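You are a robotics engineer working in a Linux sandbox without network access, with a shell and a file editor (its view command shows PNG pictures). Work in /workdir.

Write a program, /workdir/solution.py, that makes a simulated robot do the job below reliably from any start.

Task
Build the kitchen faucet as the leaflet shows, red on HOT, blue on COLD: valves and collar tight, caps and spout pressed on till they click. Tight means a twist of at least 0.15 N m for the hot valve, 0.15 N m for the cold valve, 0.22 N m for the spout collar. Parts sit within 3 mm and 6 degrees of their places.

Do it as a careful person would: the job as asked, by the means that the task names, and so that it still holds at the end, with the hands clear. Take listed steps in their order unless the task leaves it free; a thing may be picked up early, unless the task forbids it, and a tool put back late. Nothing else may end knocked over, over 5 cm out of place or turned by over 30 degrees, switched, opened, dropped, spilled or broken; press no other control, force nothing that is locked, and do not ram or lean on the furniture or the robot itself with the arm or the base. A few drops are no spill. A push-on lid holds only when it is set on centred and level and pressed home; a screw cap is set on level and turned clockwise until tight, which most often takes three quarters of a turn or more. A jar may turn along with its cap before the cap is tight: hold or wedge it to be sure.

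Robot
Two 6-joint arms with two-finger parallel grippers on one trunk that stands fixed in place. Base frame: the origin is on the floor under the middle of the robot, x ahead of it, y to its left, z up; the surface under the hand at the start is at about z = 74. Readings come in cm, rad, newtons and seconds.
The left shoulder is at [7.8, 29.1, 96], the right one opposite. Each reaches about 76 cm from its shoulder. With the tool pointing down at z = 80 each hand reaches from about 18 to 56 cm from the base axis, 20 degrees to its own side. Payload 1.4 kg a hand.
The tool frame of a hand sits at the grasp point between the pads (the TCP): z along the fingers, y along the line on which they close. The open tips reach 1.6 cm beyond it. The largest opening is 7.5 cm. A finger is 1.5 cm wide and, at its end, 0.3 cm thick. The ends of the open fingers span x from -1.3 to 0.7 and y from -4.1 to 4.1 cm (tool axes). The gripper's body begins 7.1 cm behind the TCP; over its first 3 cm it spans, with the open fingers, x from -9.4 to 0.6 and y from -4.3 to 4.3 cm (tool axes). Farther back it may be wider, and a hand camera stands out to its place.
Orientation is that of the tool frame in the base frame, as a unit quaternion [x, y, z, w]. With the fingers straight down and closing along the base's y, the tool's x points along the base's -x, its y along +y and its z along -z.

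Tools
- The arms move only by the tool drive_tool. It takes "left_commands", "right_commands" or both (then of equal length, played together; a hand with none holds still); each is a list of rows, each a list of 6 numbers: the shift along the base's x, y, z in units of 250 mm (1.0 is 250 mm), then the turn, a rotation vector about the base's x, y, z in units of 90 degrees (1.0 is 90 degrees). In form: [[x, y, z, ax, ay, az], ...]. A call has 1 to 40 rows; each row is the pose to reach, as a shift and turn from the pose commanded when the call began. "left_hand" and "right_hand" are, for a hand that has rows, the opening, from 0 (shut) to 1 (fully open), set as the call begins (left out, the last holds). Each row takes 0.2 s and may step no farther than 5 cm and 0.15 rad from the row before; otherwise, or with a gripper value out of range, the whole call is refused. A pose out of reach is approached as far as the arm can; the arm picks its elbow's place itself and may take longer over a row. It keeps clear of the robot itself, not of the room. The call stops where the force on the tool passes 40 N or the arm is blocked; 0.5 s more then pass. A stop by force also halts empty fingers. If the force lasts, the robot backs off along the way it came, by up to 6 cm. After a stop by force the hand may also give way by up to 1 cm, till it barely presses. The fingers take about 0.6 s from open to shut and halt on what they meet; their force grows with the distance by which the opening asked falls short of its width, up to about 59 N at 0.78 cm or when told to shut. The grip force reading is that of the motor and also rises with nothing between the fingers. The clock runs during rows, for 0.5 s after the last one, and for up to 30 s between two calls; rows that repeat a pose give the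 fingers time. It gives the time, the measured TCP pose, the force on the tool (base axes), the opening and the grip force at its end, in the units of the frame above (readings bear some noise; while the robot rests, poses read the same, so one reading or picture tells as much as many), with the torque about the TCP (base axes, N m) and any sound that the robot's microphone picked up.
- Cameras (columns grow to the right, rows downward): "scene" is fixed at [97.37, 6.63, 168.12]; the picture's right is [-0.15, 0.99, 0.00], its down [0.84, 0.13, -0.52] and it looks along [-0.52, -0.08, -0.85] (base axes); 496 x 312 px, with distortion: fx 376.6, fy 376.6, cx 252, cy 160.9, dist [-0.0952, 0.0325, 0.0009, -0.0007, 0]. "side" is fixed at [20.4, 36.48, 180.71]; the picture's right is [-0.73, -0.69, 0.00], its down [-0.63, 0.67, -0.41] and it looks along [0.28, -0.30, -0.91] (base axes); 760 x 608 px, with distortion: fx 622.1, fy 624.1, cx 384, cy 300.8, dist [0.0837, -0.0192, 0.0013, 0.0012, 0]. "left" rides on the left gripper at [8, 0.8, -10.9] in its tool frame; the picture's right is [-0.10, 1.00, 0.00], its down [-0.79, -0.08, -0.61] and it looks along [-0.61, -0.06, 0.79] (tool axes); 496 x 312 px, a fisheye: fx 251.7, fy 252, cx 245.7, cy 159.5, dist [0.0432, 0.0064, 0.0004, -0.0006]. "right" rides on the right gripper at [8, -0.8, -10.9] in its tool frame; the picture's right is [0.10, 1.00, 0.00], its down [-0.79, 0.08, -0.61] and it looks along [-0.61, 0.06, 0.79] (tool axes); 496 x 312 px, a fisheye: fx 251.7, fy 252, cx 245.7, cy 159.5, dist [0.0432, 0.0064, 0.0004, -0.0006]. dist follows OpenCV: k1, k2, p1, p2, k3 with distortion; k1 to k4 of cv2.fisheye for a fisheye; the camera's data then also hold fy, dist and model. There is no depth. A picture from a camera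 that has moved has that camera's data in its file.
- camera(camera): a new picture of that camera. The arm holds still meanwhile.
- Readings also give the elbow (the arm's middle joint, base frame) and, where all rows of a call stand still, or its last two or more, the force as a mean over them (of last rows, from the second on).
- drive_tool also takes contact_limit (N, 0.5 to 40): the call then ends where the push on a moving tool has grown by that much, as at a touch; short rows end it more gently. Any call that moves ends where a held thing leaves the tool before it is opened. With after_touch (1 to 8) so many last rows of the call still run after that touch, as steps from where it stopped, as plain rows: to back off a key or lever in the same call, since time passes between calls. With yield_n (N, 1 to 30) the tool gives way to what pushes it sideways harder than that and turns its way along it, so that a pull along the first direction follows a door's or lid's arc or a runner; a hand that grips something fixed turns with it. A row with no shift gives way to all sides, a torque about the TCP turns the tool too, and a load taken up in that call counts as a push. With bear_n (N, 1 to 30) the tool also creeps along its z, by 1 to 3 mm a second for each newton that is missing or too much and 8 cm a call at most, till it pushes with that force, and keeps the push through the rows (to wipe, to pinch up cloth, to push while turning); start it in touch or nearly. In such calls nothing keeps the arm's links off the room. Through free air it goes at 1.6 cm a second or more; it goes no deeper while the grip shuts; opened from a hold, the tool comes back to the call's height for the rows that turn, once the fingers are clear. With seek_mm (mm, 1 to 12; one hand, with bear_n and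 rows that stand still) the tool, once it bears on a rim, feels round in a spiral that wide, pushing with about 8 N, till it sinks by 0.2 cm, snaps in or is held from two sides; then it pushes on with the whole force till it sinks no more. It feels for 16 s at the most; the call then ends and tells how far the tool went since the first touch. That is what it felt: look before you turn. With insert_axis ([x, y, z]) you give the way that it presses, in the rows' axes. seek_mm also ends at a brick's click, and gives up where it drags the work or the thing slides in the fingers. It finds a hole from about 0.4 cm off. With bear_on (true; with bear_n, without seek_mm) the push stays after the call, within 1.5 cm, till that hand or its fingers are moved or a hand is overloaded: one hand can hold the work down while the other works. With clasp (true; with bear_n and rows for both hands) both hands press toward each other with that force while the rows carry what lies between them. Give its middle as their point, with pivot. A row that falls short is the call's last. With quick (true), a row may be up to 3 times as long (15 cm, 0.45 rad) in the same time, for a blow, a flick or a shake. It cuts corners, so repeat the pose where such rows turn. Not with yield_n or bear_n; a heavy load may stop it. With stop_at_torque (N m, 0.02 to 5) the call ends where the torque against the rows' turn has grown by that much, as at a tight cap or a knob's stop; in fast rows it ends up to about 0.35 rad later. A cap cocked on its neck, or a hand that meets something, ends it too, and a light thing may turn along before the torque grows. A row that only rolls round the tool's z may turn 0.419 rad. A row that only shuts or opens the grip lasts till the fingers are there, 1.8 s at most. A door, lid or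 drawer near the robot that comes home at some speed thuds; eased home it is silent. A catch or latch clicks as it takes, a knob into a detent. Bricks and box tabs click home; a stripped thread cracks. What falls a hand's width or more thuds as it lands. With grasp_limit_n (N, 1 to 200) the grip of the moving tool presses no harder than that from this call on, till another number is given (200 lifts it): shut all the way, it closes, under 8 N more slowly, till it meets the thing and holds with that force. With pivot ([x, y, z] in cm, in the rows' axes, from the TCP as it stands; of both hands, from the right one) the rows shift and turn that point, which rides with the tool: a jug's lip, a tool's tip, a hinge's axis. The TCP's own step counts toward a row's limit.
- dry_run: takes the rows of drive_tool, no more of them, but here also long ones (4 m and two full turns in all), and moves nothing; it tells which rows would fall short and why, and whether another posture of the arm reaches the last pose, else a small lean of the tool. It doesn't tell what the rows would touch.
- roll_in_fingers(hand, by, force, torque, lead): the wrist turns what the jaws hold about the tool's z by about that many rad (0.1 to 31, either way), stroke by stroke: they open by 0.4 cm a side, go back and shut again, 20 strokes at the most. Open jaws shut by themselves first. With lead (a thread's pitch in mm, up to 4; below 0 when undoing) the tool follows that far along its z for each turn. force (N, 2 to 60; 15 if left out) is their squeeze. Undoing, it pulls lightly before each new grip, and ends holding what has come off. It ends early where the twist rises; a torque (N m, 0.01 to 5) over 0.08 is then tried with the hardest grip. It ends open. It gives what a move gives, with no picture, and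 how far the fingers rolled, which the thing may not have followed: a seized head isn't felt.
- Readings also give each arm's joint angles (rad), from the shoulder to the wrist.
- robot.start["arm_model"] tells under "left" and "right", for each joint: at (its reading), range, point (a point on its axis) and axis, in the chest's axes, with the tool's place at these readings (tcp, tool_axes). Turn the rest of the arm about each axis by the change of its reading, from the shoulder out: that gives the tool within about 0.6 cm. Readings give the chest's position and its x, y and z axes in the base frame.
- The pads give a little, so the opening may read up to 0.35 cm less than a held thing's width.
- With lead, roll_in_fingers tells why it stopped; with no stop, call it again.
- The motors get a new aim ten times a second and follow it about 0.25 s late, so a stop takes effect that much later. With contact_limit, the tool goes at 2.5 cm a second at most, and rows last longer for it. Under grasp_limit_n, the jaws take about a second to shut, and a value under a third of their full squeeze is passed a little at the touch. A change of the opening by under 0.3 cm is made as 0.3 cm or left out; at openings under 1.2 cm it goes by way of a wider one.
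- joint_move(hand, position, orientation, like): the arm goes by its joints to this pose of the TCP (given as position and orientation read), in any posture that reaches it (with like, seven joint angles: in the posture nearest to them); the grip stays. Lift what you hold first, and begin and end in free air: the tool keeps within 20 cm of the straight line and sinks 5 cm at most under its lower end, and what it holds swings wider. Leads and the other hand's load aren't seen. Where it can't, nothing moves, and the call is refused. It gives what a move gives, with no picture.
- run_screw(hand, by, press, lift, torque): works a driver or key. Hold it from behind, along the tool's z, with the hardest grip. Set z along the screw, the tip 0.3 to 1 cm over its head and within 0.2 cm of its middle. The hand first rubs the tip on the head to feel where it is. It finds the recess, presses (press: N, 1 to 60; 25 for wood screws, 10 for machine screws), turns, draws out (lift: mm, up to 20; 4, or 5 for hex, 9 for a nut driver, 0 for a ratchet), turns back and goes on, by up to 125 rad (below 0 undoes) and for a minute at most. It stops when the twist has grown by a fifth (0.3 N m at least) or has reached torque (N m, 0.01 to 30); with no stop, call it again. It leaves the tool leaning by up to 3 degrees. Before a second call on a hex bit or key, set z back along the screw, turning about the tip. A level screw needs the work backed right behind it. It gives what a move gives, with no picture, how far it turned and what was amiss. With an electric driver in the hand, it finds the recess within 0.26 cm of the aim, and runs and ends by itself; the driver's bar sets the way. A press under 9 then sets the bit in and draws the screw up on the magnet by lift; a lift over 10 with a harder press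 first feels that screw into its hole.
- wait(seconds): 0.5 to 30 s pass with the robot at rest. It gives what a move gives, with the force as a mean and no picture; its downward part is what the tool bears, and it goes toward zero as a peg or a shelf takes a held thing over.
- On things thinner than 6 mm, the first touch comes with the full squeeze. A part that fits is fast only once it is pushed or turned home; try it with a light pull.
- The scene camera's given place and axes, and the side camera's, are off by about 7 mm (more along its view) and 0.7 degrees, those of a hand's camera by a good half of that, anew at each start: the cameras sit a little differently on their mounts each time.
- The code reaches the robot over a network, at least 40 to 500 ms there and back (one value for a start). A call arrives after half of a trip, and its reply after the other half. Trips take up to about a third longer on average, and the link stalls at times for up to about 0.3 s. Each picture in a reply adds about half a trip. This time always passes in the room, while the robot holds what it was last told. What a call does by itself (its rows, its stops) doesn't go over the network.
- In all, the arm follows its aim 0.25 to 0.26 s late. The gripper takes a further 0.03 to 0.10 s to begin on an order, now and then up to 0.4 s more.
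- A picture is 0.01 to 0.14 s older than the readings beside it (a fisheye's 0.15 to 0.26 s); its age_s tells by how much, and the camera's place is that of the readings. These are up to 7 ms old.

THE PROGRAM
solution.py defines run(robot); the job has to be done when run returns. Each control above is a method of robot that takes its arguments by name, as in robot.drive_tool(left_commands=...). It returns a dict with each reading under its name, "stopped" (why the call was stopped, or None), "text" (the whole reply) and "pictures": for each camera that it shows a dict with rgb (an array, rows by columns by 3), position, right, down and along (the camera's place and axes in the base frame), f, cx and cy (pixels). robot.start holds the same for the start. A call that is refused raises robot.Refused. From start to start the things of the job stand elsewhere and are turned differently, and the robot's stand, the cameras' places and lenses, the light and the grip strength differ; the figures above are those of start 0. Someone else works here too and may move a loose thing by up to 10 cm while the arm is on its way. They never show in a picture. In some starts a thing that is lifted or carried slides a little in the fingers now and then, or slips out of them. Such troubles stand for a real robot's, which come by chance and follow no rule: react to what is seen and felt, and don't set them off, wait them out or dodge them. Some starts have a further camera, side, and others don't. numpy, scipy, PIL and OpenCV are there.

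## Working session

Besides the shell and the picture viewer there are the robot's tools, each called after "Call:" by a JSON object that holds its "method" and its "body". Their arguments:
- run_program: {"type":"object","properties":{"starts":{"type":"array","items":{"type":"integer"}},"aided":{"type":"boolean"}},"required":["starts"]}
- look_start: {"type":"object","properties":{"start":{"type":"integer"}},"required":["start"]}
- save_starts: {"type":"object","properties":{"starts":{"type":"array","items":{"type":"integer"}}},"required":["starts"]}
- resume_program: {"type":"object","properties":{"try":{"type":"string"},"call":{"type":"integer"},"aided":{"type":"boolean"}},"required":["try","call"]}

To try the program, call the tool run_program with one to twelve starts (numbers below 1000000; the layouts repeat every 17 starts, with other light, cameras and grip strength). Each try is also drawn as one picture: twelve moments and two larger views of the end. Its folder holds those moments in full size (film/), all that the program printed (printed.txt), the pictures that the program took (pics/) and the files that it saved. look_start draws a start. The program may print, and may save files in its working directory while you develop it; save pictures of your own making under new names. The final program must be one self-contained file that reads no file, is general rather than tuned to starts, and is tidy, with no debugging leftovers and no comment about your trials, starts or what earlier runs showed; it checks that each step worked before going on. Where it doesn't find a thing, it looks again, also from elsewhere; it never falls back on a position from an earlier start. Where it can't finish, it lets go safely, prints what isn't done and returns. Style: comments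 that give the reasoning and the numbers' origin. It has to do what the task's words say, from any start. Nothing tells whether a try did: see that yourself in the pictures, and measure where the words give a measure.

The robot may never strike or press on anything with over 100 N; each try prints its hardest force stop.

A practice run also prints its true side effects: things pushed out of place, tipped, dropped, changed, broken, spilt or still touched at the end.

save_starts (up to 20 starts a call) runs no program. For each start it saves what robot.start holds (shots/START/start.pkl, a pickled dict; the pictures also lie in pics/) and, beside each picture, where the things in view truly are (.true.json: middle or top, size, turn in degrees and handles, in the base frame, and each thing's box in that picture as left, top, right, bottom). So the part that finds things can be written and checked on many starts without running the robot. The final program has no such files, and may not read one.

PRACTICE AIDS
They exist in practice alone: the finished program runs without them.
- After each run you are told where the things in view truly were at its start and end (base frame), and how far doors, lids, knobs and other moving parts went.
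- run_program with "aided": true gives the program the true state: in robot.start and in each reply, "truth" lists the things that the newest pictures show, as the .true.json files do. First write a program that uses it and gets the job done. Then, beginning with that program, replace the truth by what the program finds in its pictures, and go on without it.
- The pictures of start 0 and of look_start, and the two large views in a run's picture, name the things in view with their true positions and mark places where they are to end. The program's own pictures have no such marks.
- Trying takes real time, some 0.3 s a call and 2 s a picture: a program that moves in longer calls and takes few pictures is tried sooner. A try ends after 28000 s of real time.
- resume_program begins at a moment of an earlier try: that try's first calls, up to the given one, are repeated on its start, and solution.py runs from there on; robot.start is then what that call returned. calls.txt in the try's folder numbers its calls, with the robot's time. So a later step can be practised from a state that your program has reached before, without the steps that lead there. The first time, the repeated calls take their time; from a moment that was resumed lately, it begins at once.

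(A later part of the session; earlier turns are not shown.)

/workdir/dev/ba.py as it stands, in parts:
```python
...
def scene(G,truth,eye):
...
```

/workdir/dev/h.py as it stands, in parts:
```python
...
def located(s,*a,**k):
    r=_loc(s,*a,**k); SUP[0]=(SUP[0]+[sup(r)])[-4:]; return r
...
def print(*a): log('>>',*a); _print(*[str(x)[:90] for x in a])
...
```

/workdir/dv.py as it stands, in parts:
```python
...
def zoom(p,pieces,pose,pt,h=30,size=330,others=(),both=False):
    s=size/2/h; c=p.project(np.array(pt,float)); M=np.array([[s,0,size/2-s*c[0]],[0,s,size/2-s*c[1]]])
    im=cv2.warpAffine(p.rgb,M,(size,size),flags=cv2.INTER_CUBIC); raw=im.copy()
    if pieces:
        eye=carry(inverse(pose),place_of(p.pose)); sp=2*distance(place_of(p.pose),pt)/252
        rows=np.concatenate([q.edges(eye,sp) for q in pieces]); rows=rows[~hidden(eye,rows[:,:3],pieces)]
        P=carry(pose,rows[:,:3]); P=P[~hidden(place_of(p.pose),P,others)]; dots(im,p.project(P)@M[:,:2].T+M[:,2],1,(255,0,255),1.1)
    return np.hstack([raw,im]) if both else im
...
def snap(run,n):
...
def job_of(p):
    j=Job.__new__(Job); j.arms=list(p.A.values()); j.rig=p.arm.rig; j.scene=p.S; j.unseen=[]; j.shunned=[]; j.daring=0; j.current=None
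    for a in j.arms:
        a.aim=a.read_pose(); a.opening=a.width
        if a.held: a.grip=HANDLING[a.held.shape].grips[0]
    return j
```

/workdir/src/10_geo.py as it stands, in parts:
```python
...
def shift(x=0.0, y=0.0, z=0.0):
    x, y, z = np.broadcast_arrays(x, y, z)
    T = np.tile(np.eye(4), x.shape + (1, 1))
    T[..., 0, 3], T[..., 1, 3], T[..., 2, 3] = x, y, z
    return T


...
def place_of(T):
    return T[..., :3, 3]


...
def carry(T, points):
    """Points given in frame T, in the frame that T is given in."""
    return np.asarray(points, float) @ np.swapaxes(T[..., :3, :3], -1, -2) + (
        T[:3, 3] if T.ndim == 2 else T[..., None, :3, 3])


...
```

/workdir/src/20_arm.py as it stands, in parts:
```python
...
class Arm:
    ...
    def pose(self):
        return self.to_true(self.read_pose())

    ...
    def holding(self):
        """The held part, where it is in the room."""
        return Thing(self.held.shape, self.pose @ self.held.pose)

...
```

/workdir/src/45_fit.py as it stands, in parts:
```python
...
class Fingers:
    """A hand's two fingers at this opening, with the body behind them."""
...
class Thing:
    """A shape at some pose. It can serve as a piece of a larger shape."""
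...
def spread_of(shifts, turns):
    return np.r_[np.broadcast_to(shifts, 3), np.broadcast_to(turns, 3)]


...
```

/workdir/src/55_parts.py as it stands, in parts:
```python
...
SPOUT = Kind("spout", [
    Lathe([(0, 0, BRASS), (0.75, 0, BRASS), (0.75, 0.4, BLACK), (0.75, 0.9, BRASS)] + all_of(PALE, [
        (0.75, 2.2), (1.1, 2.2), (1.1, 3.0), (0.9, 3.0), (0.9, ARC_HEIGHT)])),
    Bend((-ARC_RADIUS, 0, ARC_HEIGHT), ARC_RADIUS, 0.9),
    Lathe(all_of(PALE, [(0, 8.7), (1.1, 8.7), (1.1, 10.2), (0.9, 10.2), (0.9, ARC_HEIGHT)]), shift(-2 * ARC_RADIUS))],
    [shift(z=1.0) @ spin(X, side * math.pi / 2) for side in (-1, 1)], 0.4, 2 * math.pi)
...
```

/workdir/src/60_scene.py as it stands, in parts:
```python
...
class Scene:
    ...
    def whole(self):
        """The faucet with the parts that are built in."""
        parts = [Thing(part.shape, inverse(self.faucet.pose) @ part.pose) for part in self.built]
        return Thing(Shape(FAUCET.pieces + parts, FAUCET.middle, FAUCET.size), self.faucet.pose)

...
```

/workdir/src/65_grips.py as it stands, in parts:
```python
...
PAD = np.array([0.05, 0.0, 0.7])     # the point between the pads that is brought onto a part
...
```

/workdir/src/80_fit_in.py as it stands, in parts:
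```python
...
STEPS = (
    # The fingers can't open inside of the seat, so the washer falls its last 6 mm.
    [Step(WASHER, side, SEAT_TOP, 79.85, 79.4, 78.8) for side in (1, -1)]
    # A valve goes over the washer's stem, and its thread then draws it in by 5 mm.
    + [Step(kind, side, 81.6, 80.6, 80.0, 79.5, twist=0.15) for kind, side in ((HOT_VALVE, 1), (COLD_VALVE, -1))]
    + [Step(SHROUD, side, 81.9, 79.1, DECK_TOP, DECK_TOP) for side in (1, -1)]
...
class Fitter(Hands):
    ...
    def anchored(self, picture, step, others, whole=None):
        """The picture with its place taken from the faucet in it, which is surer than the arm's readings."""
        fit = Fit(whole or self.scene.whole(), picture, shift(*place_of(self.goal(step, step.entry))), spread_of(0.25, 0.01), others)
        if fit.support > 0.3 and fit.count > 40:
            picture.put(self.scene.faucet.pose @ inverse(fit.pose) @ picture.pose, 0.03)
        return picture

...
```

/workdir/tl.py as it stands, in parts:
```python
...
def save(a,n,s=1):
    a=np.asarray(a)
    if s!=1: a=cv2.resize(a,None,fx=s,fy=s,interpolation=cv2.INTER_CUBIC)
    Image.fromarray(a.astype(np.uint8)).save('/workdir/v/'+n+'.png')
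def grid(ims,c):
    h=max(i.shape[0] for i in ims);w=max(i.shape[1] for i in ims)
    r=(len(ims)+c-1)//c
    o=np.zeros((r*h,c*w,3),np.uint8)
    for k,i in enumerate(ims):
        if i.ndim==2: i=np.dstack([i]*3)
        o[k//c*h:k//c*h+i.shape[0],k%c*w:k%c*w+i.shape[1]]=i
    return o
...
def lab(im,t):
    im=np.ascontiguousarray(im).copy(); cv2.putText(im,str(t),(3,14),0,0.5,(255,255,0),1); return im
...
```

```bash
cd /workdir && cat dv.py | head -120; grep -n "spout" -i runs/029_start36/log.txt | head -60
```

```text
# dev helpers on top of the src modules
import glob,pickle,json,types,time,sys
from tl import st,tr,save,grid,lab,big
for _f in sorted(glob.glob('/workdir/src/*.py')): exec(compile(open(_f).read(),_f,'exec'))
np.set_printoptions(precision=2,suppress=True,linewidth=170)
class FakeRobot:
    def __init__(s,start): s.start=start
def arms_of(start):
    rig=Rig(FakeRobot(start)); return rig,{n:Arm(rig,n) for n in SIDES}
def pic_of(arms,rec):
    a=arms[rec['cam']]; a.rig.readings=rec['r']; p=Picture(a,rec['pic']); p.truth=rec.get('truth'); p.tag=rec.get('tag'); p.n=rec.get('n'); return p
def dots(im,uv,s,col=(255,0,255),r=1.0):
    for u in ((np.asarray(uv).reshape(-1,2)+.5)*s-.5):
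        if abs(u).max()<5000: cv2.circle(im,tuple(np.round(u*16).astype(int).tolist()),int(16*r),col,-1,cv2.LINE_AA,4)
def recs(d): return [pickle.load(open(f,'rb')) for f in sorted(glob.glob(glob.glob(f'/workdir/runs/{d}')[0]+'/snap*.pkl'))]
def load(d):
    R=recs(d); rig,A=arms_of(st(int(d.split('start')[1])%17)); return A,[pic_of(A,r) for r in R]
def overlay(p,pieces,pose,s=2,others=(),im=None,col=(255,0,255)):
    if im is None: im=big(p.rgb,s)
    eye=carry(inverse(pose),place_of(p.pose)); sp=3*min(25,distance(place_of(p.pose),place_of(pose)))/252
    rows=np.concatenate([q.edges(eye,sp) for q in pieces]); rows=rows[~hidden(eye,rows[:,:3],pieces)]
    P=carry(pose,rows[:,:3]); P=P[~hidden(place_of(p.pose),P,others)]; dots(im,p.project(P),s,col); return im
def crop(im,p,pt,s,h=40):
    u,v=np.round((p.project(np.array(pt,float))+.5)*s).astype(int); h=int(h*s)
    return cv2.getRectSubPix(im,(2*h,2*h),(float(u),float(v)))
def calib(A,P,start=None):
    for a in A.values(): find_fingertips(a,[p for p in P if p.arm is a and p.tag=='table'])
    f=spot_faucet([p for p in P if p.tag=='table']) if start is None else start
    S=Scene(f[0][1]); F=S.faucet
    F.fits=[x for x in [Thing(FAUCET,g).fit(p,.7,.05) for p,g in f] if x.support>.45]; mis=calibrate(F)
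    for it in range(3):
        for p in P: p.reckon()
        F.fits=[x for x in [F.fit(p,(.5,.25,.15)[it],(.025,.015,.01)[it]) for p in P] if x.support>.45 and x.count>80]; mis=calibrate(F)
    for p in P: p.reckon()
    return S,mis
def zoom(p,pieces,pose,pt,h=30,size=330,others=(),both=False):
    s=size/2/h; c=p.project(np.array(pt,float)); M=np.array([[s,0,size/2-s*c[0]],[0,s,size/2-s*c[1]]])
    im=cv2.warpAffine(p.rgb,M,(size,size),flags=cv2.INTER_CUBIC); raw=im.copy()
    if pieces:
        eye=carry(inverse(pose),place_of(p.pose)); sp=2*distance(place_of(p.pose),pt)/252
        rows=np.concatenate([q.edges(eye,sp) for q in pieces]); rows=rows[~hidden(eye,rows[:,:3],pieces)]
        P=carry(pose,rows[:,:3]); P=P[~hidden(place_of(p.pose),P,others)]; dots(im,p.project(P)@M[:,:2].T+M[:,2],1,(255,0,255),1.1)
    return np.hstack([raw,im]) if both else im
def tpose(t):
    c=t['centre']; L=t['size'][2]
    if t['tilt']>60: return shift(*c)@spin(Z,math.radians(t['yaw']))@spin(Y,math.pi/2)@shift(z=-L/2)
    return shift(c[0],c[1],t['foot_top_z'][0])@spin(Z,math.radians(t['yaw']))
def refload(i):
    FXY,CAL=pickle.load(open('/workdir/v/ref.pkl','rb')); R=recs(f'018_start{i}'); rig,A=arms_of(st(i))
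    for h in A: A[h].errors=CAL[i][h]
    return shift(*FXY[i]),A,[pic_of(A,r) for r in R]
def mosaic(P,T,hx,hy,z,k=.1,pw=8):
    x,y=np.meshgrid(np.arange(hx,-hx,-k),np.arange(hy,-hy,-k),indexing='ij'); Q=carry(T,np.dstack([x,y,0*x+z])); num=den=0
    for p in P:
        uv=p.project(Q); w=sample(p.free,uv)*(30/np.linalg.norm(Q-place_of(p.pose),axis=-1))**pw; num=num+sample(p.smooth,uv)*w[...,None]; den=den+w
    return (num/(den[...,None]+1e-6)).astype(np.uint8)
def truths(P):
    out=[]
    for p in P:
        for t in p.truth or []:
            if not any(o['name']==t['name'] and distance(o['centre'],t['centre'])<1 for o in out): out.append(t)
    return out
KN={'jumper washer':WASHER,'hot valve':HOT_VALVE,'cold valve':COLD_VALVE,'valve shroud':SHROUD,'cross handle':HANDLE,'hot index cap':HOT_CAP,'cold index cap':COLD_CAP,'spout seal':SEAL,'spout collar':COLLAR,'swan neck spout':SPOUT}
BY={k.name:k for k in PARTS}
def detload(i):
    E,F,sb,vb,lf,L=pickle.load(open(f'/workdir/v/det{i}.pkl','rb')); R=[r for r in recs(f'018_start{i}') if r['tag']!='narrow']; rig,A=arms_of(st(i))
    for h in A: A[h].errors,A[h].fingertips=E[h]
    S=Scene(F); S.spout_board,S.valve_board,S.leaflet=sb,vb,lf; S.loose=[Thing(BY[n],T) for n,T,r in L]
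    S.G=F@inverse(shift(*pickle.load(open('/workdir/v/ref.pkl','rb'))[0][i]))
    return S,A,[pic_of(A,r) for r in R]
def show(q,h=None,size=240,n=3,both=False):
    return [lab(zoom(f.picture,q.shape.pieces,f.pose,q.middle,h=h or 1.25*q.shape.size*252/distance(place_of(f.picture.pose),q.middle),size=size,others=f.picture.own_hand,both=both),f'{q.shape.name} {f.support:.2f}') for f in q.fits[:n]]
FAU={i:v for i,v in enumerate([(53.5,0),(48.5,0),(38.5,-5),(43.5,-5),(43.5,5),(53.5,-5),(53.5,5),(43.5,-5),(38.5,5),(53.5,5),(48.5,5),(53.5,0),(53.5,5),(53.5,-5),(43.5,0),(43.5,0),(53.5,5)])}
def true_thing(t):
    k=KN[t['name']]; c=np.array(t['centre'])
    if k is SPOUT: return Thing(k,shift(*c[:2],c[2]-8.55)@spin(Z,math.radians(t['yaw']+90))@shift(5.5))
    tilt=math.radians(t['tilt']); R=spin(Z,math.radians(t['yaw']))@spin(Y,tilt)
    return Thing(k,shift(*c)@R@shift(*-k.middle))
def true_scene(i):
    rig,A=arms_of(st(i)); S=Scene(shift(*FAU[i])); T=tr(i)
    if i<12:
        D,_,P=detload(i); Gi=inverse(D.G); S.leaflet=Gi@D.leaflet; S.spout_board=Gi@D.spout_board; S.valve_board=Gi@D.valve_board
        for t in truths(P):
            if not any(o['name']==t['name'] and distance(o['centre'],t['centre'])<1 for o in T): T.append(t)
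    else:
        S.leaflet=shift(FAU[i][0]+18,FAU[i][1]+5)
        for t in T:
            if t['name']=='valve board': S.valve_board=shift(*t['centre'][:2])@spin(Z,math.radians(t['yaw']+90))
            if 'swan' in t['name']: S.spout_board=raised(true_thing(t).pose,-75)@inverse(SOCKET); S.spout_board[2,3]=0
    S.loose=[true_thing(t) for t in T if t['name'] in KN]
    if i<12:
        for q in S.loose:
            c=[o for o in D.loose if o.shape is q.shape and distance(carry(Gi,o.middle),q.middle)<1.3]
            if c and (not upright(q.pose) or q.shape is SEAL): q.pose=shift(*(q.middle-carry(Gi,c[0].middle)))@Gi@c[0].pose
    return S,A
def snap(run,n):
    "picture n of a harness run, with the state it was taken in"
    d=glob.glob(f'/workdir/runs/{run}')[0]; r=pickle.load(open(f'{d}/snap{n:04d}.pkl','rb')); r['pic']['rgb']=cv2.imdecode(r['pic']['rgb'],1)
    i=int(d.split('start')[1]); s=st(i%17)
    if i>=17 and os.path.exists(d+'/start.pkl'): s=pickle.load(open(d+'/start.pkl','rb'))
    rig,A=arms_of(s); D=r['state']
    for h in A: A[h].errors,A[h].fingertips=D['cal'][h]; A[h].held=D['held'][h] and Thing(BY[D['held'][h][0]],D['held'][h][1])
    p=pic_of(A,r); p.A=A; p.r=r['r']; p.call=r['call']; p.S=None
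    if D['scene']:
        F,sb,vb,lf,L,B,h=D['scene']; S=p.S=Scene(F); S.spout_board,S.valve_board,S.leaflet,S.hot_is_left=sb,vb,lf,h
        S.loose=[Thing(BY[n],T) for n,T in L]; S.built=[Thing(BY[n],T) for n,T in B]; p.G=F@inverse(shift(*FAU[i%17]))
    return p
def sheet(run,ns,name='s',cols=4,s=1):
    ims=[]
    for n in ns:
        p=snap(run,n); ims.append(lab(cv2.resize(p.rgb,None,fx=s,fy=s,interpolation=cv2.INTER_AREA if s<1 else cv2.INTER_CUBIC),f'{n} {p.arm.name} {p.tag} {p.r["clock"]:.0f}'))
    save(grid(ims,cols),name)
import os
def trace(run):
    f=open(glob.glob(f'/workdir/runs/{run}')[0]+'/trace.pkl','rb'); out=[]
    while True:
        try: out.append(pickle.load(f))
        except Exception: return out
def job_of(p):
    j=Job.__new__(Job); j.arms=list(p.A.values()); j.rig=p.arm.rig; j.scene=p.S; j.unseen=[]; j.shunned=[]; j.daring=0; j.current=None
2:[87 120s] loose [('handle', 1.28), ('shroud', 1.21), ('washer', 1.19), ('seal', 1.18), ('shroud', 1.13), ('washer', 1.13), ('handle', 1.12), ('cold valve', 1.06), ('cold cap', 1.06), ('hot cap', 1.05), ('collar', 1.04), ('hot valve', 1.03), ('spout', 0.81)]
169:[1046 1691s] STEP spout
170:[1046 1691s]    next_move spout right grip 0 cost 0.3 tilt 24>23 from [ 42.21 -38.97  83.45] rest None
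172:[1052 1702s]    next_move spout right grip 0 cost 0.3 tilt 23>23 from [ 42.23 -38.51  83.51] rest None
195:[1270 1940s]    insert SETBACK the spout doesn't go in
196:[1270 1940s] >> Setback: the spout doesn't go in
200:[1336 2032s]    search pic 205 for ['spout'] near [25.82 -6.51 82.43] {'reach': np.float64(20.388936422945314)} found [] truth [('swan neck spout', [24.0, -7.4, 79.3], 29)]
201:[1336 2032s] STEP spout
203:[1459 2266s]    search pic 243 for ['spout'] near None {'away': 30.0} found [] truth [('swan neck spout', [24.0, -7.2, 79.3], 29)]
204:[1599 2548s]    search pic 287 for ['spout'] near None {'away': 24.0} found [] truth [('swan neck spout', [24.0, -7.1, 79.3], 31)]
206:[1601 2566s] >> Not done: spout
```

```bash
cd /workdir && cat dev/h.py; cat src/65_grips.py | sed -n 1,130p
```

```text
# ---------------------------------------------------------------- dev harness
import os,pickle,time,traceback,resource
np.set_printoptions(precision=2,suppress=True,linewidth=200)
START=int(os.getcwd().split('start')[-1]); LOG=open('log.txt','w',buffering=1)
NAMES={'jumper washer':WASHER,'hot valve':HOT_VALVE,'cold valve':COLD_VALVE,'valve shroud':SHROUD,'cross handle':HANDLE,'hot index cap':HOT_CAP,'cold index cap':COLD_CAP,'spout seal':SEAL,'spout collar':COLLAR,'swan neck spout':SPOUT}
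BY={k.name:k for k in PARTS}
FAU=[(53.5,0),(48.5,0),(38.5,-5),(43.5,-5),(43.5,5),(53.5,-5),(53.5,5),(43.5,-5),(38.5,5),(53.5,5),(48.5,5),(53.5,0),(53.5,5),(53.5,-5),(43.5,0),(43.5,0),(53.5,5)][START%17]
SEEN={}; J=None; NP=[0]; NC=[0]; TRUTH=[[]]; CTX=['']
def log(*a): LOG.write(f"[{NC[0]} {J.rig.readings['clock']:.0f}s] "+' '.join(str(x) for x in a)+'\n')
def pack(t): return t and (t.shape.name,t.pose)
def state(j):
    s=j.scene
    return dict(cal={a.name:(a.errors,a.fingertips) for a in j.arms},held={a.name:pack(a.held) for a in j.arms},scene=s and (s.faucet.pose,s.spout_board,s.valve_board,s.leaflet,[pack(q) for q in s.loose],[pack(q) for q in s.built],s.hot_is_left))
def restore(j,d):
    for a in j.arms: a.errors,a.fingertips=d['cal'][a.name]
    F,sb,vb,lf,L,B,h=d['scene']; s=j.scene=Scene(F); s.spout_board,s.valve_board,s.leaflet,s.hot_is_left=sb,vb,lf,h
    s.loose=[Thing(BY[n],T) for n,T in L]; [setattr(q,'rating',.9) for q in s.loose]; s.built=[Thing(BY[n],T) for n,T in B]
def versus(q):
    "estimate minus truth of the middle, in the true frame"
    G=shift(*FAU)@inverse(J.scene.faucet.pose); m=carry(G,q.middle); c=[t for t in TRUTH[0] if NAMES.get(t['name']) is q.shape]
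    if not c: return 'no truth'
    t=min(c,key=lambda t:distance(t['centre'],m)); return f"err {m-t['centre']} tilt {math.degrees(math.acos(np.clip(q.pose[2,2],-1,1))):.0f}/{t['tilt']} true {t['centre']} yaw {t['yaw']}"
_call=Rig.call
def call(s,name,**k):
    r=_call(s,name,**k); NC[0]+=1
    if name=='camera':
        NP[0]+=1; TRUTH[0]=r.get('truth') or []; SEEN.update({(t['name'],k):t for t in TRUTH[0] if t['name'] in NAMES for k in [[u for u in TRUTH[0] if u['name']==t['name']].index(t)]}); p=dict(r['pictures'][k['camera']]); p['rgb']=cv2.imencode('.png',p['rgb'])[1]
        pickle.dump(dict(cam=k['camera'],tag=CTX[0],n=NP[0],call=NC[0],pic=p,r={a:b for a,b in s.readings.items() if a not in('pictures','text','arm_model','truth')},truth=r.get('truth'),state=state(J)),open(f'snap{NP[0]:04d}.pkl','wb'))
    else:
        x=[l for l in r['text'].split('\n') if 'heard' in l or 'reach' in l]
        if x or (r['stopped'] and 'asked' not in r['stopped']): log('   !',r['stopped'],*[l[:200] for l in x])
    return r
Rig.call=call
def traced(cls,name,show):
    f=getattr(cls,name)
    def g(s,*a,**k):
        old=CTX[0]; CTX[0]=name
        try: r=f(s,*a,**k)
        except Setback as e: log('  ',name,'SETBACK',e); raise
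        finally: CTX[0]=old
        x=show(s,r,*a,**k)
        if x: log('  ',name,x)
        return r
    setattr(cls,name,g)
def tl(T): return round(math.degrees(math.acos(np.clip(-T[2,2],-1,1))))
def sup(q): return ' '.join(f'{f.support:.2f}/{f.count}' for f in q.fits)
def names(L): return [(q.shape.name,round(float(q.rating),2),np.round(q.middle,1).tolist()) for q in L]
traced(Job,'next_move',lambda s,m,part,step,*a,**k: f"{part.shape.name} "+('NONE' if m.arm is None else f"{m.arm.name} grip {HANDLING[part.shape].grips.index(m.grip)} cost {m.cost:.1f} tilt {tl(m.pick)}>{tl(m.put)} from {part.middle} rest {None if m.rest is None else (place_of(m.rest),upright(m.rest))}"))
traced(Job,'inspect',lambda s,r,part,arm: f"pic {NP[0]} {r[0].rating:.2f} {sup(r[0])} moved {r[0].middle-part.middle} {versus(r[0])}")
_search=Job.search; WHOLE=[0]
def search(s,p,near=None,**k):
    if near is None and NP[0]>40:
        WHOLE[0]+=1
        if WHOLE[0]>2: raise Defeat('dev: too many searches')
    before=list(s.scene.loose); m=[x.name for x in s.scene.missing()]; CTX[0]='search'; _search(s,p,near,**k)
    log(f"   search pic {NP[0]} for {m} near {near} {k} found {names([q for q in s.scene.loose if q not in before])} truth",[(t['name'],t['centre'],t['tilt']) for t in SEEN.values() if NAMES[t['name']].name in m])
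Job.search=search
traced(Job,'take',lambda s,r,m,part,p: f"pic {NP[0]} {SUP[0][-1]} width {m.arm.width} force {m.arm.reading('grasp_force')} hold {place_of(m.arm.held.pose)}")
traced(Job,'set_down',lambda s,r,*a: 'ok')
traced(Job,'lay_aside',lambda s,r,*a: 'ok')
traced(Job,'measure',lambda s,r,arm,step,**k: f"pic {NP[0]} d {r:.2f} off {s.sideways(arm,step)[:2]} z {arm.holding().pose[2,3]:.2f} hold {place_of(arm.held.pose)} {SUP[0][-1-bool(k.get('may_have_slid')):]} {versus(arm.holding())}")
traced(Job,'check',lambda s,r,arm,step,p=None: f"pic {NP[0]} {'BLIND ' if p is None else ''}{r[1]} rating {r[0].rating:.2f} {sup(r[0])} off {place_of(r[0].pose)-place_of(s.goal(step,step.release if step.twist else step.seated))} {versus(Thing(step.kind,r[0].pose))}")
traced(Job,'strokes',lambda s,r,*a: f"{r[0].name} {np.array(r[1:])}")
traced(Job,'screw',lambda s,r,*a: f"tight")
traced(Job,'insert',lambda s,r,*a: None)
traced(Job,'holds_twist',lambda s,r,arm,c,t: f"{r} need {t:.2f} {TR[-6:]}")
traced(Job,'approach',lambda s,r,arm,g: not r and f"FAILED {place_of(arm.pose)-place_of(g)}")
SUP=[[]]; TR=[]; _loc=Thing.located
def located(s,*a,**k):
    r=_loc(s,*a,**k); SUP[0]=(SUP[0]+[sup(r)])[-4:]; return r
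Thing.located=located
TRACE=open('trace.pkl','wb'); SINK=[None]; _send=Arm.send
def send(s,poses,**k):
    a0=s.aim; r=_send(s,poses,**k)
    pickle.dump(dict(n=NC[0],ctx=CTX[0],arm=s.name,a0=a0,aim=poses[-1],rows=len(poses),k=k,ok=r,read=s.read_pose(),true=s.pose,q=s.reading('joint angles'),f=s.reading('force'),t=s.reading('ft_torque'),w=s.width,clock=s.rig.readings['clock']),TRACE); TRACE.flush()
    TR.append(s.reading('ft_torque')[2])
    if SINK[0] is not None: SINK[0].append(f"{zof(s):.2f}/{s.reading('force')[2]:.0f}")
    if 'stop_at_torque' in k: STROKES.append(f"{'' if r else '!'}{s.reading('ft_torque')[2]:.2f}/{s.reading('force')[2]:.0f}/{s.pose[2,3]:.2f}/{s.width}")
    return r
STROKES=[]; _screw=Job.screw
def screw(s,*a):
    try: return _screw(s,*a)
    finally: log('     strokes',*STROKES); STROKES.clear()
Job.screw=screw
def zof(a): return a.holding().pose[2,3] if a.held else carry(a.pose,[.13,0,TIP])[2]
Arm.send=send; _sink=Job.sink
def sink(s,arm,depth,push,*a,**k):
    SINK[0]=[f"{zof(arm):.2f}/{arm.reading('force')[2]:.0f}"]
    try: return _sink(s,arm,depth,push,*a,**k)
    finally: log(f'   sink {depth:.2f} {push}',*(SINK[0] if len(SINK[0])<14 else SINK[0][:3]+['..']+SINK[0][-10:]),'' if arm.held is None else f'foot {place_of(inverse(s.scene.faucet.pose)@arm.holding().pose)[:2]}'); SINK[0]=None
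Job.sink=sink; _do=Job.do
def do(s,step): log('STEP',step.name); return _do(s,step)
Job.do=do
_print=print
def print(*a): log('>>',*a); _print(*[str(x)[:90] for x in a])
_survey=Job.survey; FRESH=[False]
def survey(j):
    f=f'/workdir/v/cache{START}.pkl'
    if os.path.exists(f) and not FRESH[0]: return restore(j,pickle.load(open(f,'rb')))
    _survey(j); log('survey',NP[0],'faucet',j.scene.faucet.pose[:2,3]-FAU,j.scene.hot_is_left,'missing',[k.name for k in j.scene.missing()],'cpu',round(time.process_time()))
    log('loose',[(q.shape.name,round(float(q.rating),2)) for q in j.scene.loose])
    pickle.dump(state(j),open(f,'wb'))
Job.survey=survey; _init=Job.__init__
def init(j,robot):
    global J
    pickle.dump(dict(robot.start),open('start.pkl','wb')); _init(j,robot); J=j
Job.__init__=init
def begin(robot): j=Job(robot); j.survey(); return j
def guarded(f):
    def run(robot):
        try: f(robot)
        except Exception: x=traceback.format_exc(); log(x); _print(x[-200:])
        log('END cpu',round(time.process_time()),'MB',resource.getrusage(0).ru_maxrss//1024,'pics',NP[0])
    return run
traced(Job,'ease_down',lambda s,r,step,seal: f"{r.name} high {-unit(seal.pose[:3,2]*[1,1,0])} tool y {r.pose[:3,1]} tilt {tl(r.pose)}")
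_press=Job.press
def press(s,arm,push):
    SINK[0]=[f"{zof(arm):.2f}/{arm.reading('force')[2]:.0f}"]; c=s.rig.clicks
    try: return _press(s,arm,push)
    finally: log(f'   press {push} click {s.rig.clicks-c}',*(SINK[0] if len(SINK[0])<16 else SINK[0][:4]+['..']+SINK[0][-11:]),f'foot {place_of(inverse(s.scene.faucet.pose)@arm.holding().pose)[:2]}'); SINK[0]=None
Job.press=press
_sq=Job.square_up
def square_up(s,step,spout):
    _tl=Job.try_looks
    def tlk(s,*a):
        y=math.degrees(heading((inverse(s.goal(step,0))@spout.pose)[:,0])); r=_tl(s,*a)
        log('   square: believed',round(y,1),'pics',NP[0],'truth',[(t['yaw'],t['centre']) for t in TRUTH[0] if 'swan' in t['name']]); return r
    Job.try_looks=tlk; CTX[0]='square'
    try: return _sq(s,step,spout)
    finally: Job.try_looks=_tl; log('   square end',round(math.degrees(heading((inverse(s.goal(step,0))@spout.pose)[:,0])),1),SUP[0][-1])
Job.square_up=square_up


# ------------------------------------------------------------------ ways to hold the parts

PAD = np.array([0.05, 0.0, 0.7])     # the point between the pads that is brought onto a part
TILT_STEP = math.radians(7.5)
TILTS = TILT_STEP * np.arange(-24, 24)


class Grip:
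    """A place on a part for the pads, which close along its y on that width. Only a grip that
    builds is steady enough to put the part in; the others serve to move it on the table.
    tilts (rad) is the range in which the tool may lean, if the part's shape doesn't tell that,
    and offer is how the part is held off line as it goes in."""

    def __init__(self, place, width, cost=0.0, builds=True, tilts=None, offer=np.eye(4)):
        self.place, self.width, self.cost, self.builds, self.tilts, self.offer = place, width, cost, builds, tilts, offer
        self.opening = min(width + 2.0, FULL_OPENING)
        self.tools = place @ pointing(0, TILTS) @ shift(*-PAD)

    def holds(self, opening):
        """Whether shut fingers with this opening have the part as meant; the pads give a little."""
        return max(self.width - 0.75, EMPTY) < opening < self.width + 0.5


class Handling:
    """A kind's outline as an obstacle, its grips, and how many turns of it are alike to the hand."""

    def __init__(self, kind, grips, alike=24, solids=None):
        radii, heights = np.hypot(*kind.body[:, :2].T), kind.body[:, 2]
        self.kind, self.grips = kind, grips
        self.solids = solids or [drum(np.eye(4), radii.max() + 0.1, 0, heights.max() + 0.1)]
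        self.spins = spin(Z, np.arange(alike) * 2 * math.pi / alike)
        self.points = kind.body[np.unique(np.round(kind.body / 0.5), axis=0, return_index=True)[1]]
        # Let go at under half the lean at which it would topple, a standing part rocks back.
        self.lean = min(0.45 * math.atan2(radii[heights < 0.2].max(), heights.mean()), 3 * TILT_STEP)
        self.barred = {grip: self.barred_tilts(grip) for grip in grips}

    def barred_tilts(self, grip):
        """The tilts at which the shutting hand would meet a thicker piece of the part first."""
        if grip.tilts is not None:
            return (TILTS < grip.tilts[0]) | (TILTS > grip.tilts[1])
        return np.array([Fingers(grip.width + 0.3, tool).contains(self.points).any() for tool in grip.tools])

    def clear_way(self, tool):
        """How far a hand at this pose, in the part's frame, has to draw back to be clear of the part."""
        x, y, z = carry(inverse(tool), self.points).T
        return np.clip(TIP + 2.0 - z[(np.abs(y) < 4.5) & (x > -6) & (x < 2)].min(), 4.0, 9.0)


def end_to_end(length, cost):
    return Grip(shift(z=length / 2) @ spin(X, math.pi / 2), length, cost, builds=False)


def on_arc(angle, turn):
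    """A grip on the spout's arc, angle from its top toward the outlet. The farther it is from
    the foot, the more the push that seats the spout twists it in the fingers."""
    lever = ARC_RADIUS * (1 + math.sin(angle))
    return Grip(shift(-lever, 0, ARC_HEIGHT + ARC_RADIUS * math.cos(angle)) @ spin(Z, turn), 1.8, (lever / 9) ** 2)


def by_wall(side, builds):
    """The soft seal only stays round if it is pinched by its wall, with one fingertip in its hole.
    It is offered to its post with its free side low and a little beyond, to hook in behind that.
    A hand that leans far reaches farther, but can't do this."""
    return Grip(shift(0, 1.385 * side, 1.1), 0.63, builds=builds, tilts=(-0.01, 0.55) if builds else (0.55, 0.95),
                offer=shift(y=-0.25 * side) @ spin(X, 0.18 * side))


def valve_handling(kind):
    return Handling(kind, [Grip(shift(z=5.1), 0.7), Grip(shift(z=1.55), 2.9, 0.7, builds=False), end_to_end(6.7, 2.5)],
                    solids=[drum(np.eye(4), 1.5, 0, 3.7), drum(np.eye(4), 0.7, 3.7, 6.7)])


def cap_handling(kind):
    """A cap is put on held high, or the fingertips would land on the handle before it clicks."""
    return Handling(kind, [Grip(shift(z=1.35), 1.94), Grip(shift(z=0.5), 1.94, 0.5, builds=False)])


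HANDLING = {each.kind: each for each in [
    Handling(WASHER, [Grip(shift(z=2.25), 0.54), Grip(shift(z=0.5), 1.84, 1.0, builds=False)]),
    valve_handling(HOT_VALVE), valve_handling(COLD_VALVE),
    Handling(SHROUD, [Grip(shift(z=2.3), 4.2)]),
    # A handle is held by two opposite balls; in a tight place, by the nearest one alone.
    Handling(HANDLE, [Grip(shift(z=0.8), 6.0)] + [Grip(shift(-2.58, 0, 0.8) @ spin(Z, turn), 1.24, 1.5, builds=False, tilts=(0.0, 1.1))
                                                  for turn in (-0.35, 0.0, 0.35)], alike=4),
    cap_handling(HOT_CAP), cap_handling(COLD_CAP),
    Handling(SEAL, [by_wall(side, builds) for builds in (True, False) for side in (-1, 1)]),
    Handling(COLLAR, [Grip(shift(z=3.3), 3.3), end_to_end(4.8, 1.5)]),
    Handling(SPOUT, [on_arc(angle, 0) for angle in (-0.6, -0.15, 0.35, 0.8)] + [on_arc(-0.6, math.pi)]
             + [Grip(shift(z=6.5) @ spin(Z, turn), 1.8, 1.5) for turn in (-math.pi / 2, math.pi / 2)], alike=1,
             solids=[drum(np.eye(4), 1.1, 0, 13), block(shift(-ARC_RADIUS), 6.4, 0.9, 13, 17.1),
                     drum(shift(-2 * ARC_RADIUS), 1.1, 8.7, 13)])]}


def solids_of(things):
    return [solid for thing in things for solid in placed(thing.pose, HANDLING[thing.shape].solids)]


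def upright(pose):
    return abs(pose[2, 2]) > 0.8


# ------------------------------------------------------------------ choosing a way

class Move:
    """A part's way from one place to the next: the tool's poses where it takes it and lets go,
    and the pose in which it then rests, which is None if that is its place in the faucet."""

    def __init__(self, cost=np.inf, arm=None, grip=None, pick=None, put=None, rest=None):
        self.cost, self.arm, self.grip, self.pick, self.put, self.rest = cost, arm, grip, pick, put, rest


class Planner:
    """Finds the next move that brings a part nearer to its goal.

    Where no grip suits both its place and the goal, the part is set down on the way: standing
    if that can be done, else lying but better turned. solids[arm] is what an arm must keep
    clear of, and shunned are tool poses at which something went wrong before."""

    RESTAGING = 1.5      # the cost of setting a part down and taking it anew

    def __init__(self, kind, scene, solids, shunned):
        self.kind, self.handling, self.scene, self.solids, self.shunned = kind, HANDLING[kind], scene, solids, shunned
        self.ways = [(arm, grip) for arm in solids for grip in self.handling.grips]

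    def reaches(self, arm, grip, pose, wanted, askews=(0.0,), lift=3.0, on_ground=True):
        """For each wanted tilt of the grip: the least cost of having the hand on a part at this
        pose, and the tool's pose for it. A lying part may be taken askew; it swivels as the fingers shut."""
        tools = pose @ self.handling.spins[:, None] @ (grip.tools if on_ground else grip.offer @ grip.tools)
```

```bash
cd /workdir && sed -n 169,196p runs/029_start36/log.txt | cut -c1-260; python3 - <<'E'
from dv import *
ims=[]
for n in (164,165,166,168,169,171,172,174):
    try: p=snap('029_start36',n)
    except Exception as e: print(e); continue
    arm=[a for a in p.A.values() if a.held][0]
    h=arm.holding()
    foot=carry(h.pose,(0,0,1.5))
    ims.append(lab(zoom(p,SPOUT.pieces,h.pose,foot,h=45,size=300),f'{n} {p.arm.name}'))
save(grid(ims,4),'s')
E
```

```text
[1046 1691s] STEP spout
[1046 1691s]    next_move spout right grip 0 cost 0.3 tilt 24>23 from [ 42.21 -38.97  83.45] rest None
[1052 1702s]    inspect pic 161 0.95 0.35/210 0.42/207 moved [0.02 0.46 0.06] err [0.01 0.17 0.01] tilt 1/1 true [41.6, -39.0, 83.5] yaw -95.0
[1052 1702s]    next_move spout right grip 0 cost 0.3 tilt 23>23 from [ 42.23 -38.51  83.51] rest None
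[1060 1717s]    take pic 162 0.42/207 0.34/210 0.50/148 width 1.73 force 57.1 hold [ 3.78 -0.   15.67]
[1069 1735s]    measure pic 165 d 0.56 off [-0.68 -0.03] z 85.42 hold [ 3.9   0.38 15.93] ['0.45/226 0.46/146 0.36/136', '0.48/166 0.49/150 0.36/139'] err [ 0.1   0.26 -0.13] tilt 1/2 true [32.3, -5.4, 94.1] yaw -88.0
[1077 1744s]    measure pic 168 d 0.66 off [-0.61  0.15] z 83.88 hold [ 4.03  0.93 15.98] ['0.45/178 0.39/154 0.36/181'] err [ 0.04  0.45 -0.23] tilt 2/3 true [32.5, -5.6, 92.7] yaw -88.0
[1085 1753s]    measure pic 171 d 0.13 off [-0.24 -0.15] z 84.07 hold [ 4.05  0.96 16.05] ['0.45/177 0.30/174 0.36/151'] err [-0.02  0.45 -0.26] tilt 1/3 true [32.9, -5.8, 92.9] yaw -88.0
[1097 1765s]    sink 3.48 4.0 84.28/-2 84.03/-1 83.91/-1 83.71/-0 83.43/3 83.40/6 83.39/7 foot [ 0.07 -0.07]
[1107 1775s]    sink 3.56 4.0 84.36/-2 84.03/-0 83.94/-1 83.77/-0 83.49/3 83.44/2 83.38/7 foot [ 0.13 -0.06]
[1120 1788s]    sink 3.54 4.0 84.34/-2 84.16/-1 83.86/-1 83.72/-1 83.57/-2 83.45/3 83.44/5 foot [-0.12  0.2 ]
[1129 1796s]    measure pic 174 d 0.26 off [-0.1   0.05] z 84.39 hold [ 4.01  0.77 15.91] ['0.44/174 0.40/153 0.35/175', '0.47/174 0.40/155 0.42/172'] err [-0.05  0.32 -0.14] tilt 0/4 true [32.9, -5.4, 93.0] yaw -87.0
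[1137 1805s]    measure pic 177 d 0.19 off [0.01 0.01] z 84.19 hold [ 3.9   0.89 15.9 ] ['0.46/177 0.38/182 0.42/157'] err [ 0.07  0.24 -0.13] tilt 1/4 true [32.9, -5.3, 92.8] yaw -87.0
[1148 1816s]    sink 3.46 4.0 84.26/-1 84.11/-1 83.92/-1 83.75/-2 83.67/4 83.61/8 foot [ 0.14 -0.07]
[1162 1830s]    sink 3.44 4.0 84.24/-2 84.21/-2 83.99/-0 83.82/-1 83.64/2 83.61/7 83.58/9 foot [-0.06 -0.23]
[1171 1838s]    sink 3.48 4.0 84.28/-3 84.07/-1 83.89/-1 83.64/-1 83.61/5 83.58/7 foot [0.02 0.11]
[1180 1847s]    measure pic 180 d 0.10 off [0.12 0.09] z 84.20 hold [ 3.85  0.83 15.87] ['0.44/173 0.40/157 0.35/166', '0.48/162 0.42/155 0.40/174'] err [ 0.03  0.21 -0.03] tilt 1/4 true [33.2, -5.2, 92.8] yaw -87.0
[1188 1856s]    measure pic 183 d 0.24 off [-0.3  -0.34] z 83.73 hold [ 3.9   0.77 16.06] ['0.46/175 0.36/182 0.42/161'] err [ 0.    0.41 -0.2 ] tilt 1/4 true [32.8, -5.7, 92.5] yaw -87.0
[1196 1865s]    sink 3.46 4.0 84.26/-3 84.06/-2 83.85/-1 83.80/-2 83.53/1 83.50/4 83.43/8 foot [0.22 0.07]
[1207 1875s]    sink 3.45 4.0 84.25/-1 84.03/0 83.96/-2 83.66/-0 83.53/2 83.51/5 foot [-0.27 -0.1 ]
[1216 1884s]    sink 3.37 4.0 84.17/-2 83.96/-0 83.86/-2 83.73/-2 83.52/1 83.48/6 83.44/8 foot [ 0.04 -0.09]
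[1225 1894s]    measure pic 186 d 0.13 off [ 0.08 -0.11] z 84.16 hold [ 3.92  0.73 15.95] ['0.47/178 0.44/157 0.32/176', '0.48/167 0.44/161 0.29/180'] err [ 0.02  0.26 -0.21] tilt 0/3 true [33.1, -5.5, 92.9] yaw -87.0
[1233 1902s]    measure pic 189 d 0.05 off [-0.06 -0.08] z 83.98 hold [ 3.9   0.71 15.96] ['0.47/175 0.34/176 0.38/153'] err [ 0.02  0.3  -0.18] tilt 0/3 true [33.0, -5.5, 92.7] yaw -87.0
[1243 1913s]    sink 3.50 4.0 84.30/-3 84.11/-2 84.07/-1 83.87/-0 83.68/-1 83.61/4 83.57/6 foot [-0.24  0.1 ]
[1256 1926s]    sink 3.48 4.0 84.28/-2 84.01/-0 83.96/0 83.80/-1 83.61/5 83.57/7 83.51/10 foot [ 0.04 -0.2 ]
[1267 1937s]    sink 3.49 4.0 84.29/-2 84.13/-0 83.93/-0 83.77/-1 83.60/4 83.55/6 83.52/9 foot [ 0.28 -0.07]
[1270 1940s]    insert SETBACK the spout doesn't go in
[1270 1940s] >> Setback: the spout doesn't go in
```

View /workdir/v/s.png

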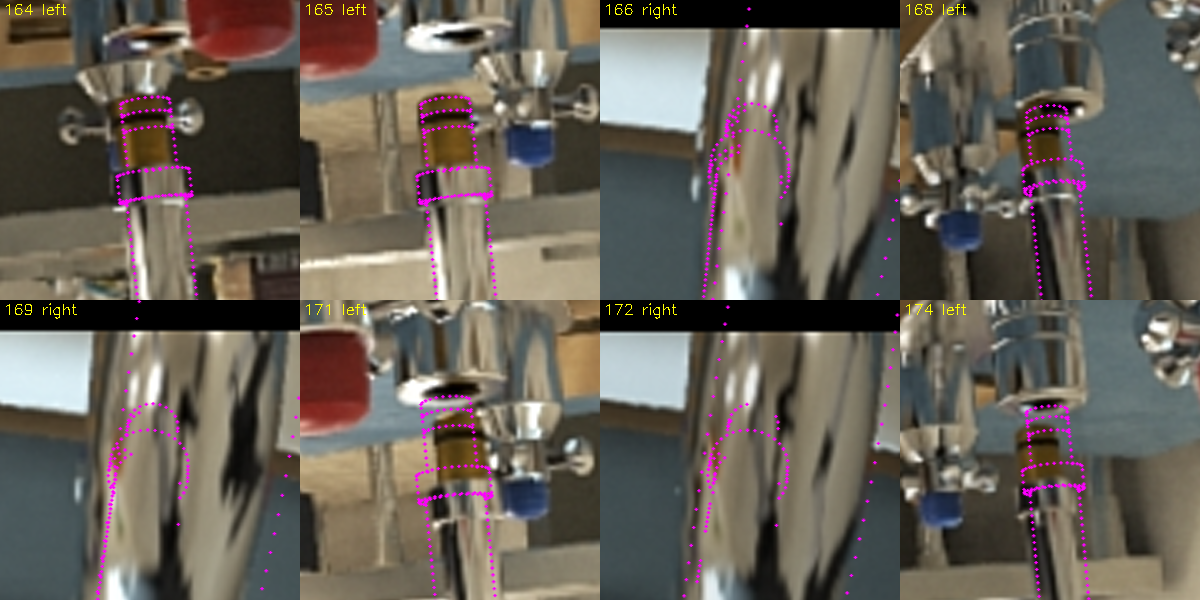

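```bash
cd /workdir && sed -n 120,140p dv.py; cat > dev/t20.py <<'E'
from dv import *
def case(run,ns):
    P=[snap(run,n) for n in ns]; j=job_of(P[-1]); arm=[a for a in j.arms if a.held][0]
    step=[s for s in STEPS if s.kind is arm.held.shape][0]
    held,fingers=arm.holding(),Fingers(arm.width,arm.pose)
    P=[j.anchored(p,step,[held,fingers]) for p in P]
    return j,arm,step,P,held,fingers
E
python3 - <<'E'
exec(open('dev/t20.py').read())
ims=[]
for run,ns in (('029_start36',(166,167,168)),('029_start36',(175,176,177))):
    j,arm,step,P,held,fingers=case(run,ns)
    pivot,others=arm.pose@shift(*PAD),[j.scene.whole(),fingers]
    seen=held.located(P,spread_of((0.2,0.15,0.2),(0.012,0.025,0.02)),others,pivot)
    print('prior',place_of(held.pose),'fused',place_of(seen.pose))
    for f in seen.fits:
        print(f.picture.n,place_of(f.pose),f.support,f.count,np.sqrt(np.diag(f.doubt))*[1,1,1,57,57,57],'eye',place_of(f.picture.pose)-place_of(held.pose))
    for f in seen.fits[1:]:
        foot=carry(seen.pose,(0,0,1.5))
        ims.append(lab(zoom(f.picture,[Thing(SPOUT,f.pose),j.scene.whole()],np.eye(4),foot,h=45,size=300),f'{f.picture.n} own fit'))
        ims.append(lab(zoom(f.picture,[Thing(SPOUT,seen.pose),j.scene.whole()],np.eye(4),foot,h=45,size=300),f'{f.picture.n} fused'))
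save(grid(ims,4),'s')
E
```

```text
    j=Job.__new__(Job); j.arms=list(p.A.values()); j.rig=p.arm.rig; j.scene=p.S; j.unseen=[]; j.shunned=[]; j.daring=0; j.current=None
    for a in j.arms:
        a.aim=a.read_pose(); a.opening=a.width
        if a.held: a.grip=HANDLING[a.held.shape].grips[0]
    return j
prior [38.32 -5.09 83.98] fused [38.32 -4.52 83.75]
166 [38.55 -4.34 83.56] 0.4464690838693576 176 [0.12 0.03 0.1  0.23 0.7  0.28] eye [-13.38  -1.1   23.02]
167 [38.1  -5.26 83.96] 0.4321256582859188 216 [0.04 0.12 0.06 0.96 0.48 0.73] eye [ 6.39 24.88  6.69]
168 [37.86 -4.87 83.57] 0.34841997653699275 220 [0.07 0.15 0.06 0.6  0.47 1.82] eye [-15.38  25.97  10.92]
prior [38.73 -4.82 84.15] fused [38.81 -4.73 84.15]
175 [38.67 -4.61 84.06] 0.45288443741944706 180 [0.1  0.03 0.09 0.23 0.63 0.27] eye [-13.6   -0.8   22.93]
176 [39.02 -5.22 84.21] 0.40469605247361473 219 [0.08 0.15 0.05 0.73 0.41 1.61] eye [-16.32  26.48   7.61]
177 [38.75 -5.34 84.27] 0.4368887477378193 221 [0.04 0.13 0.06 0.91 0.47 0.73] eye [ 6.12 24.78  6.21]
```

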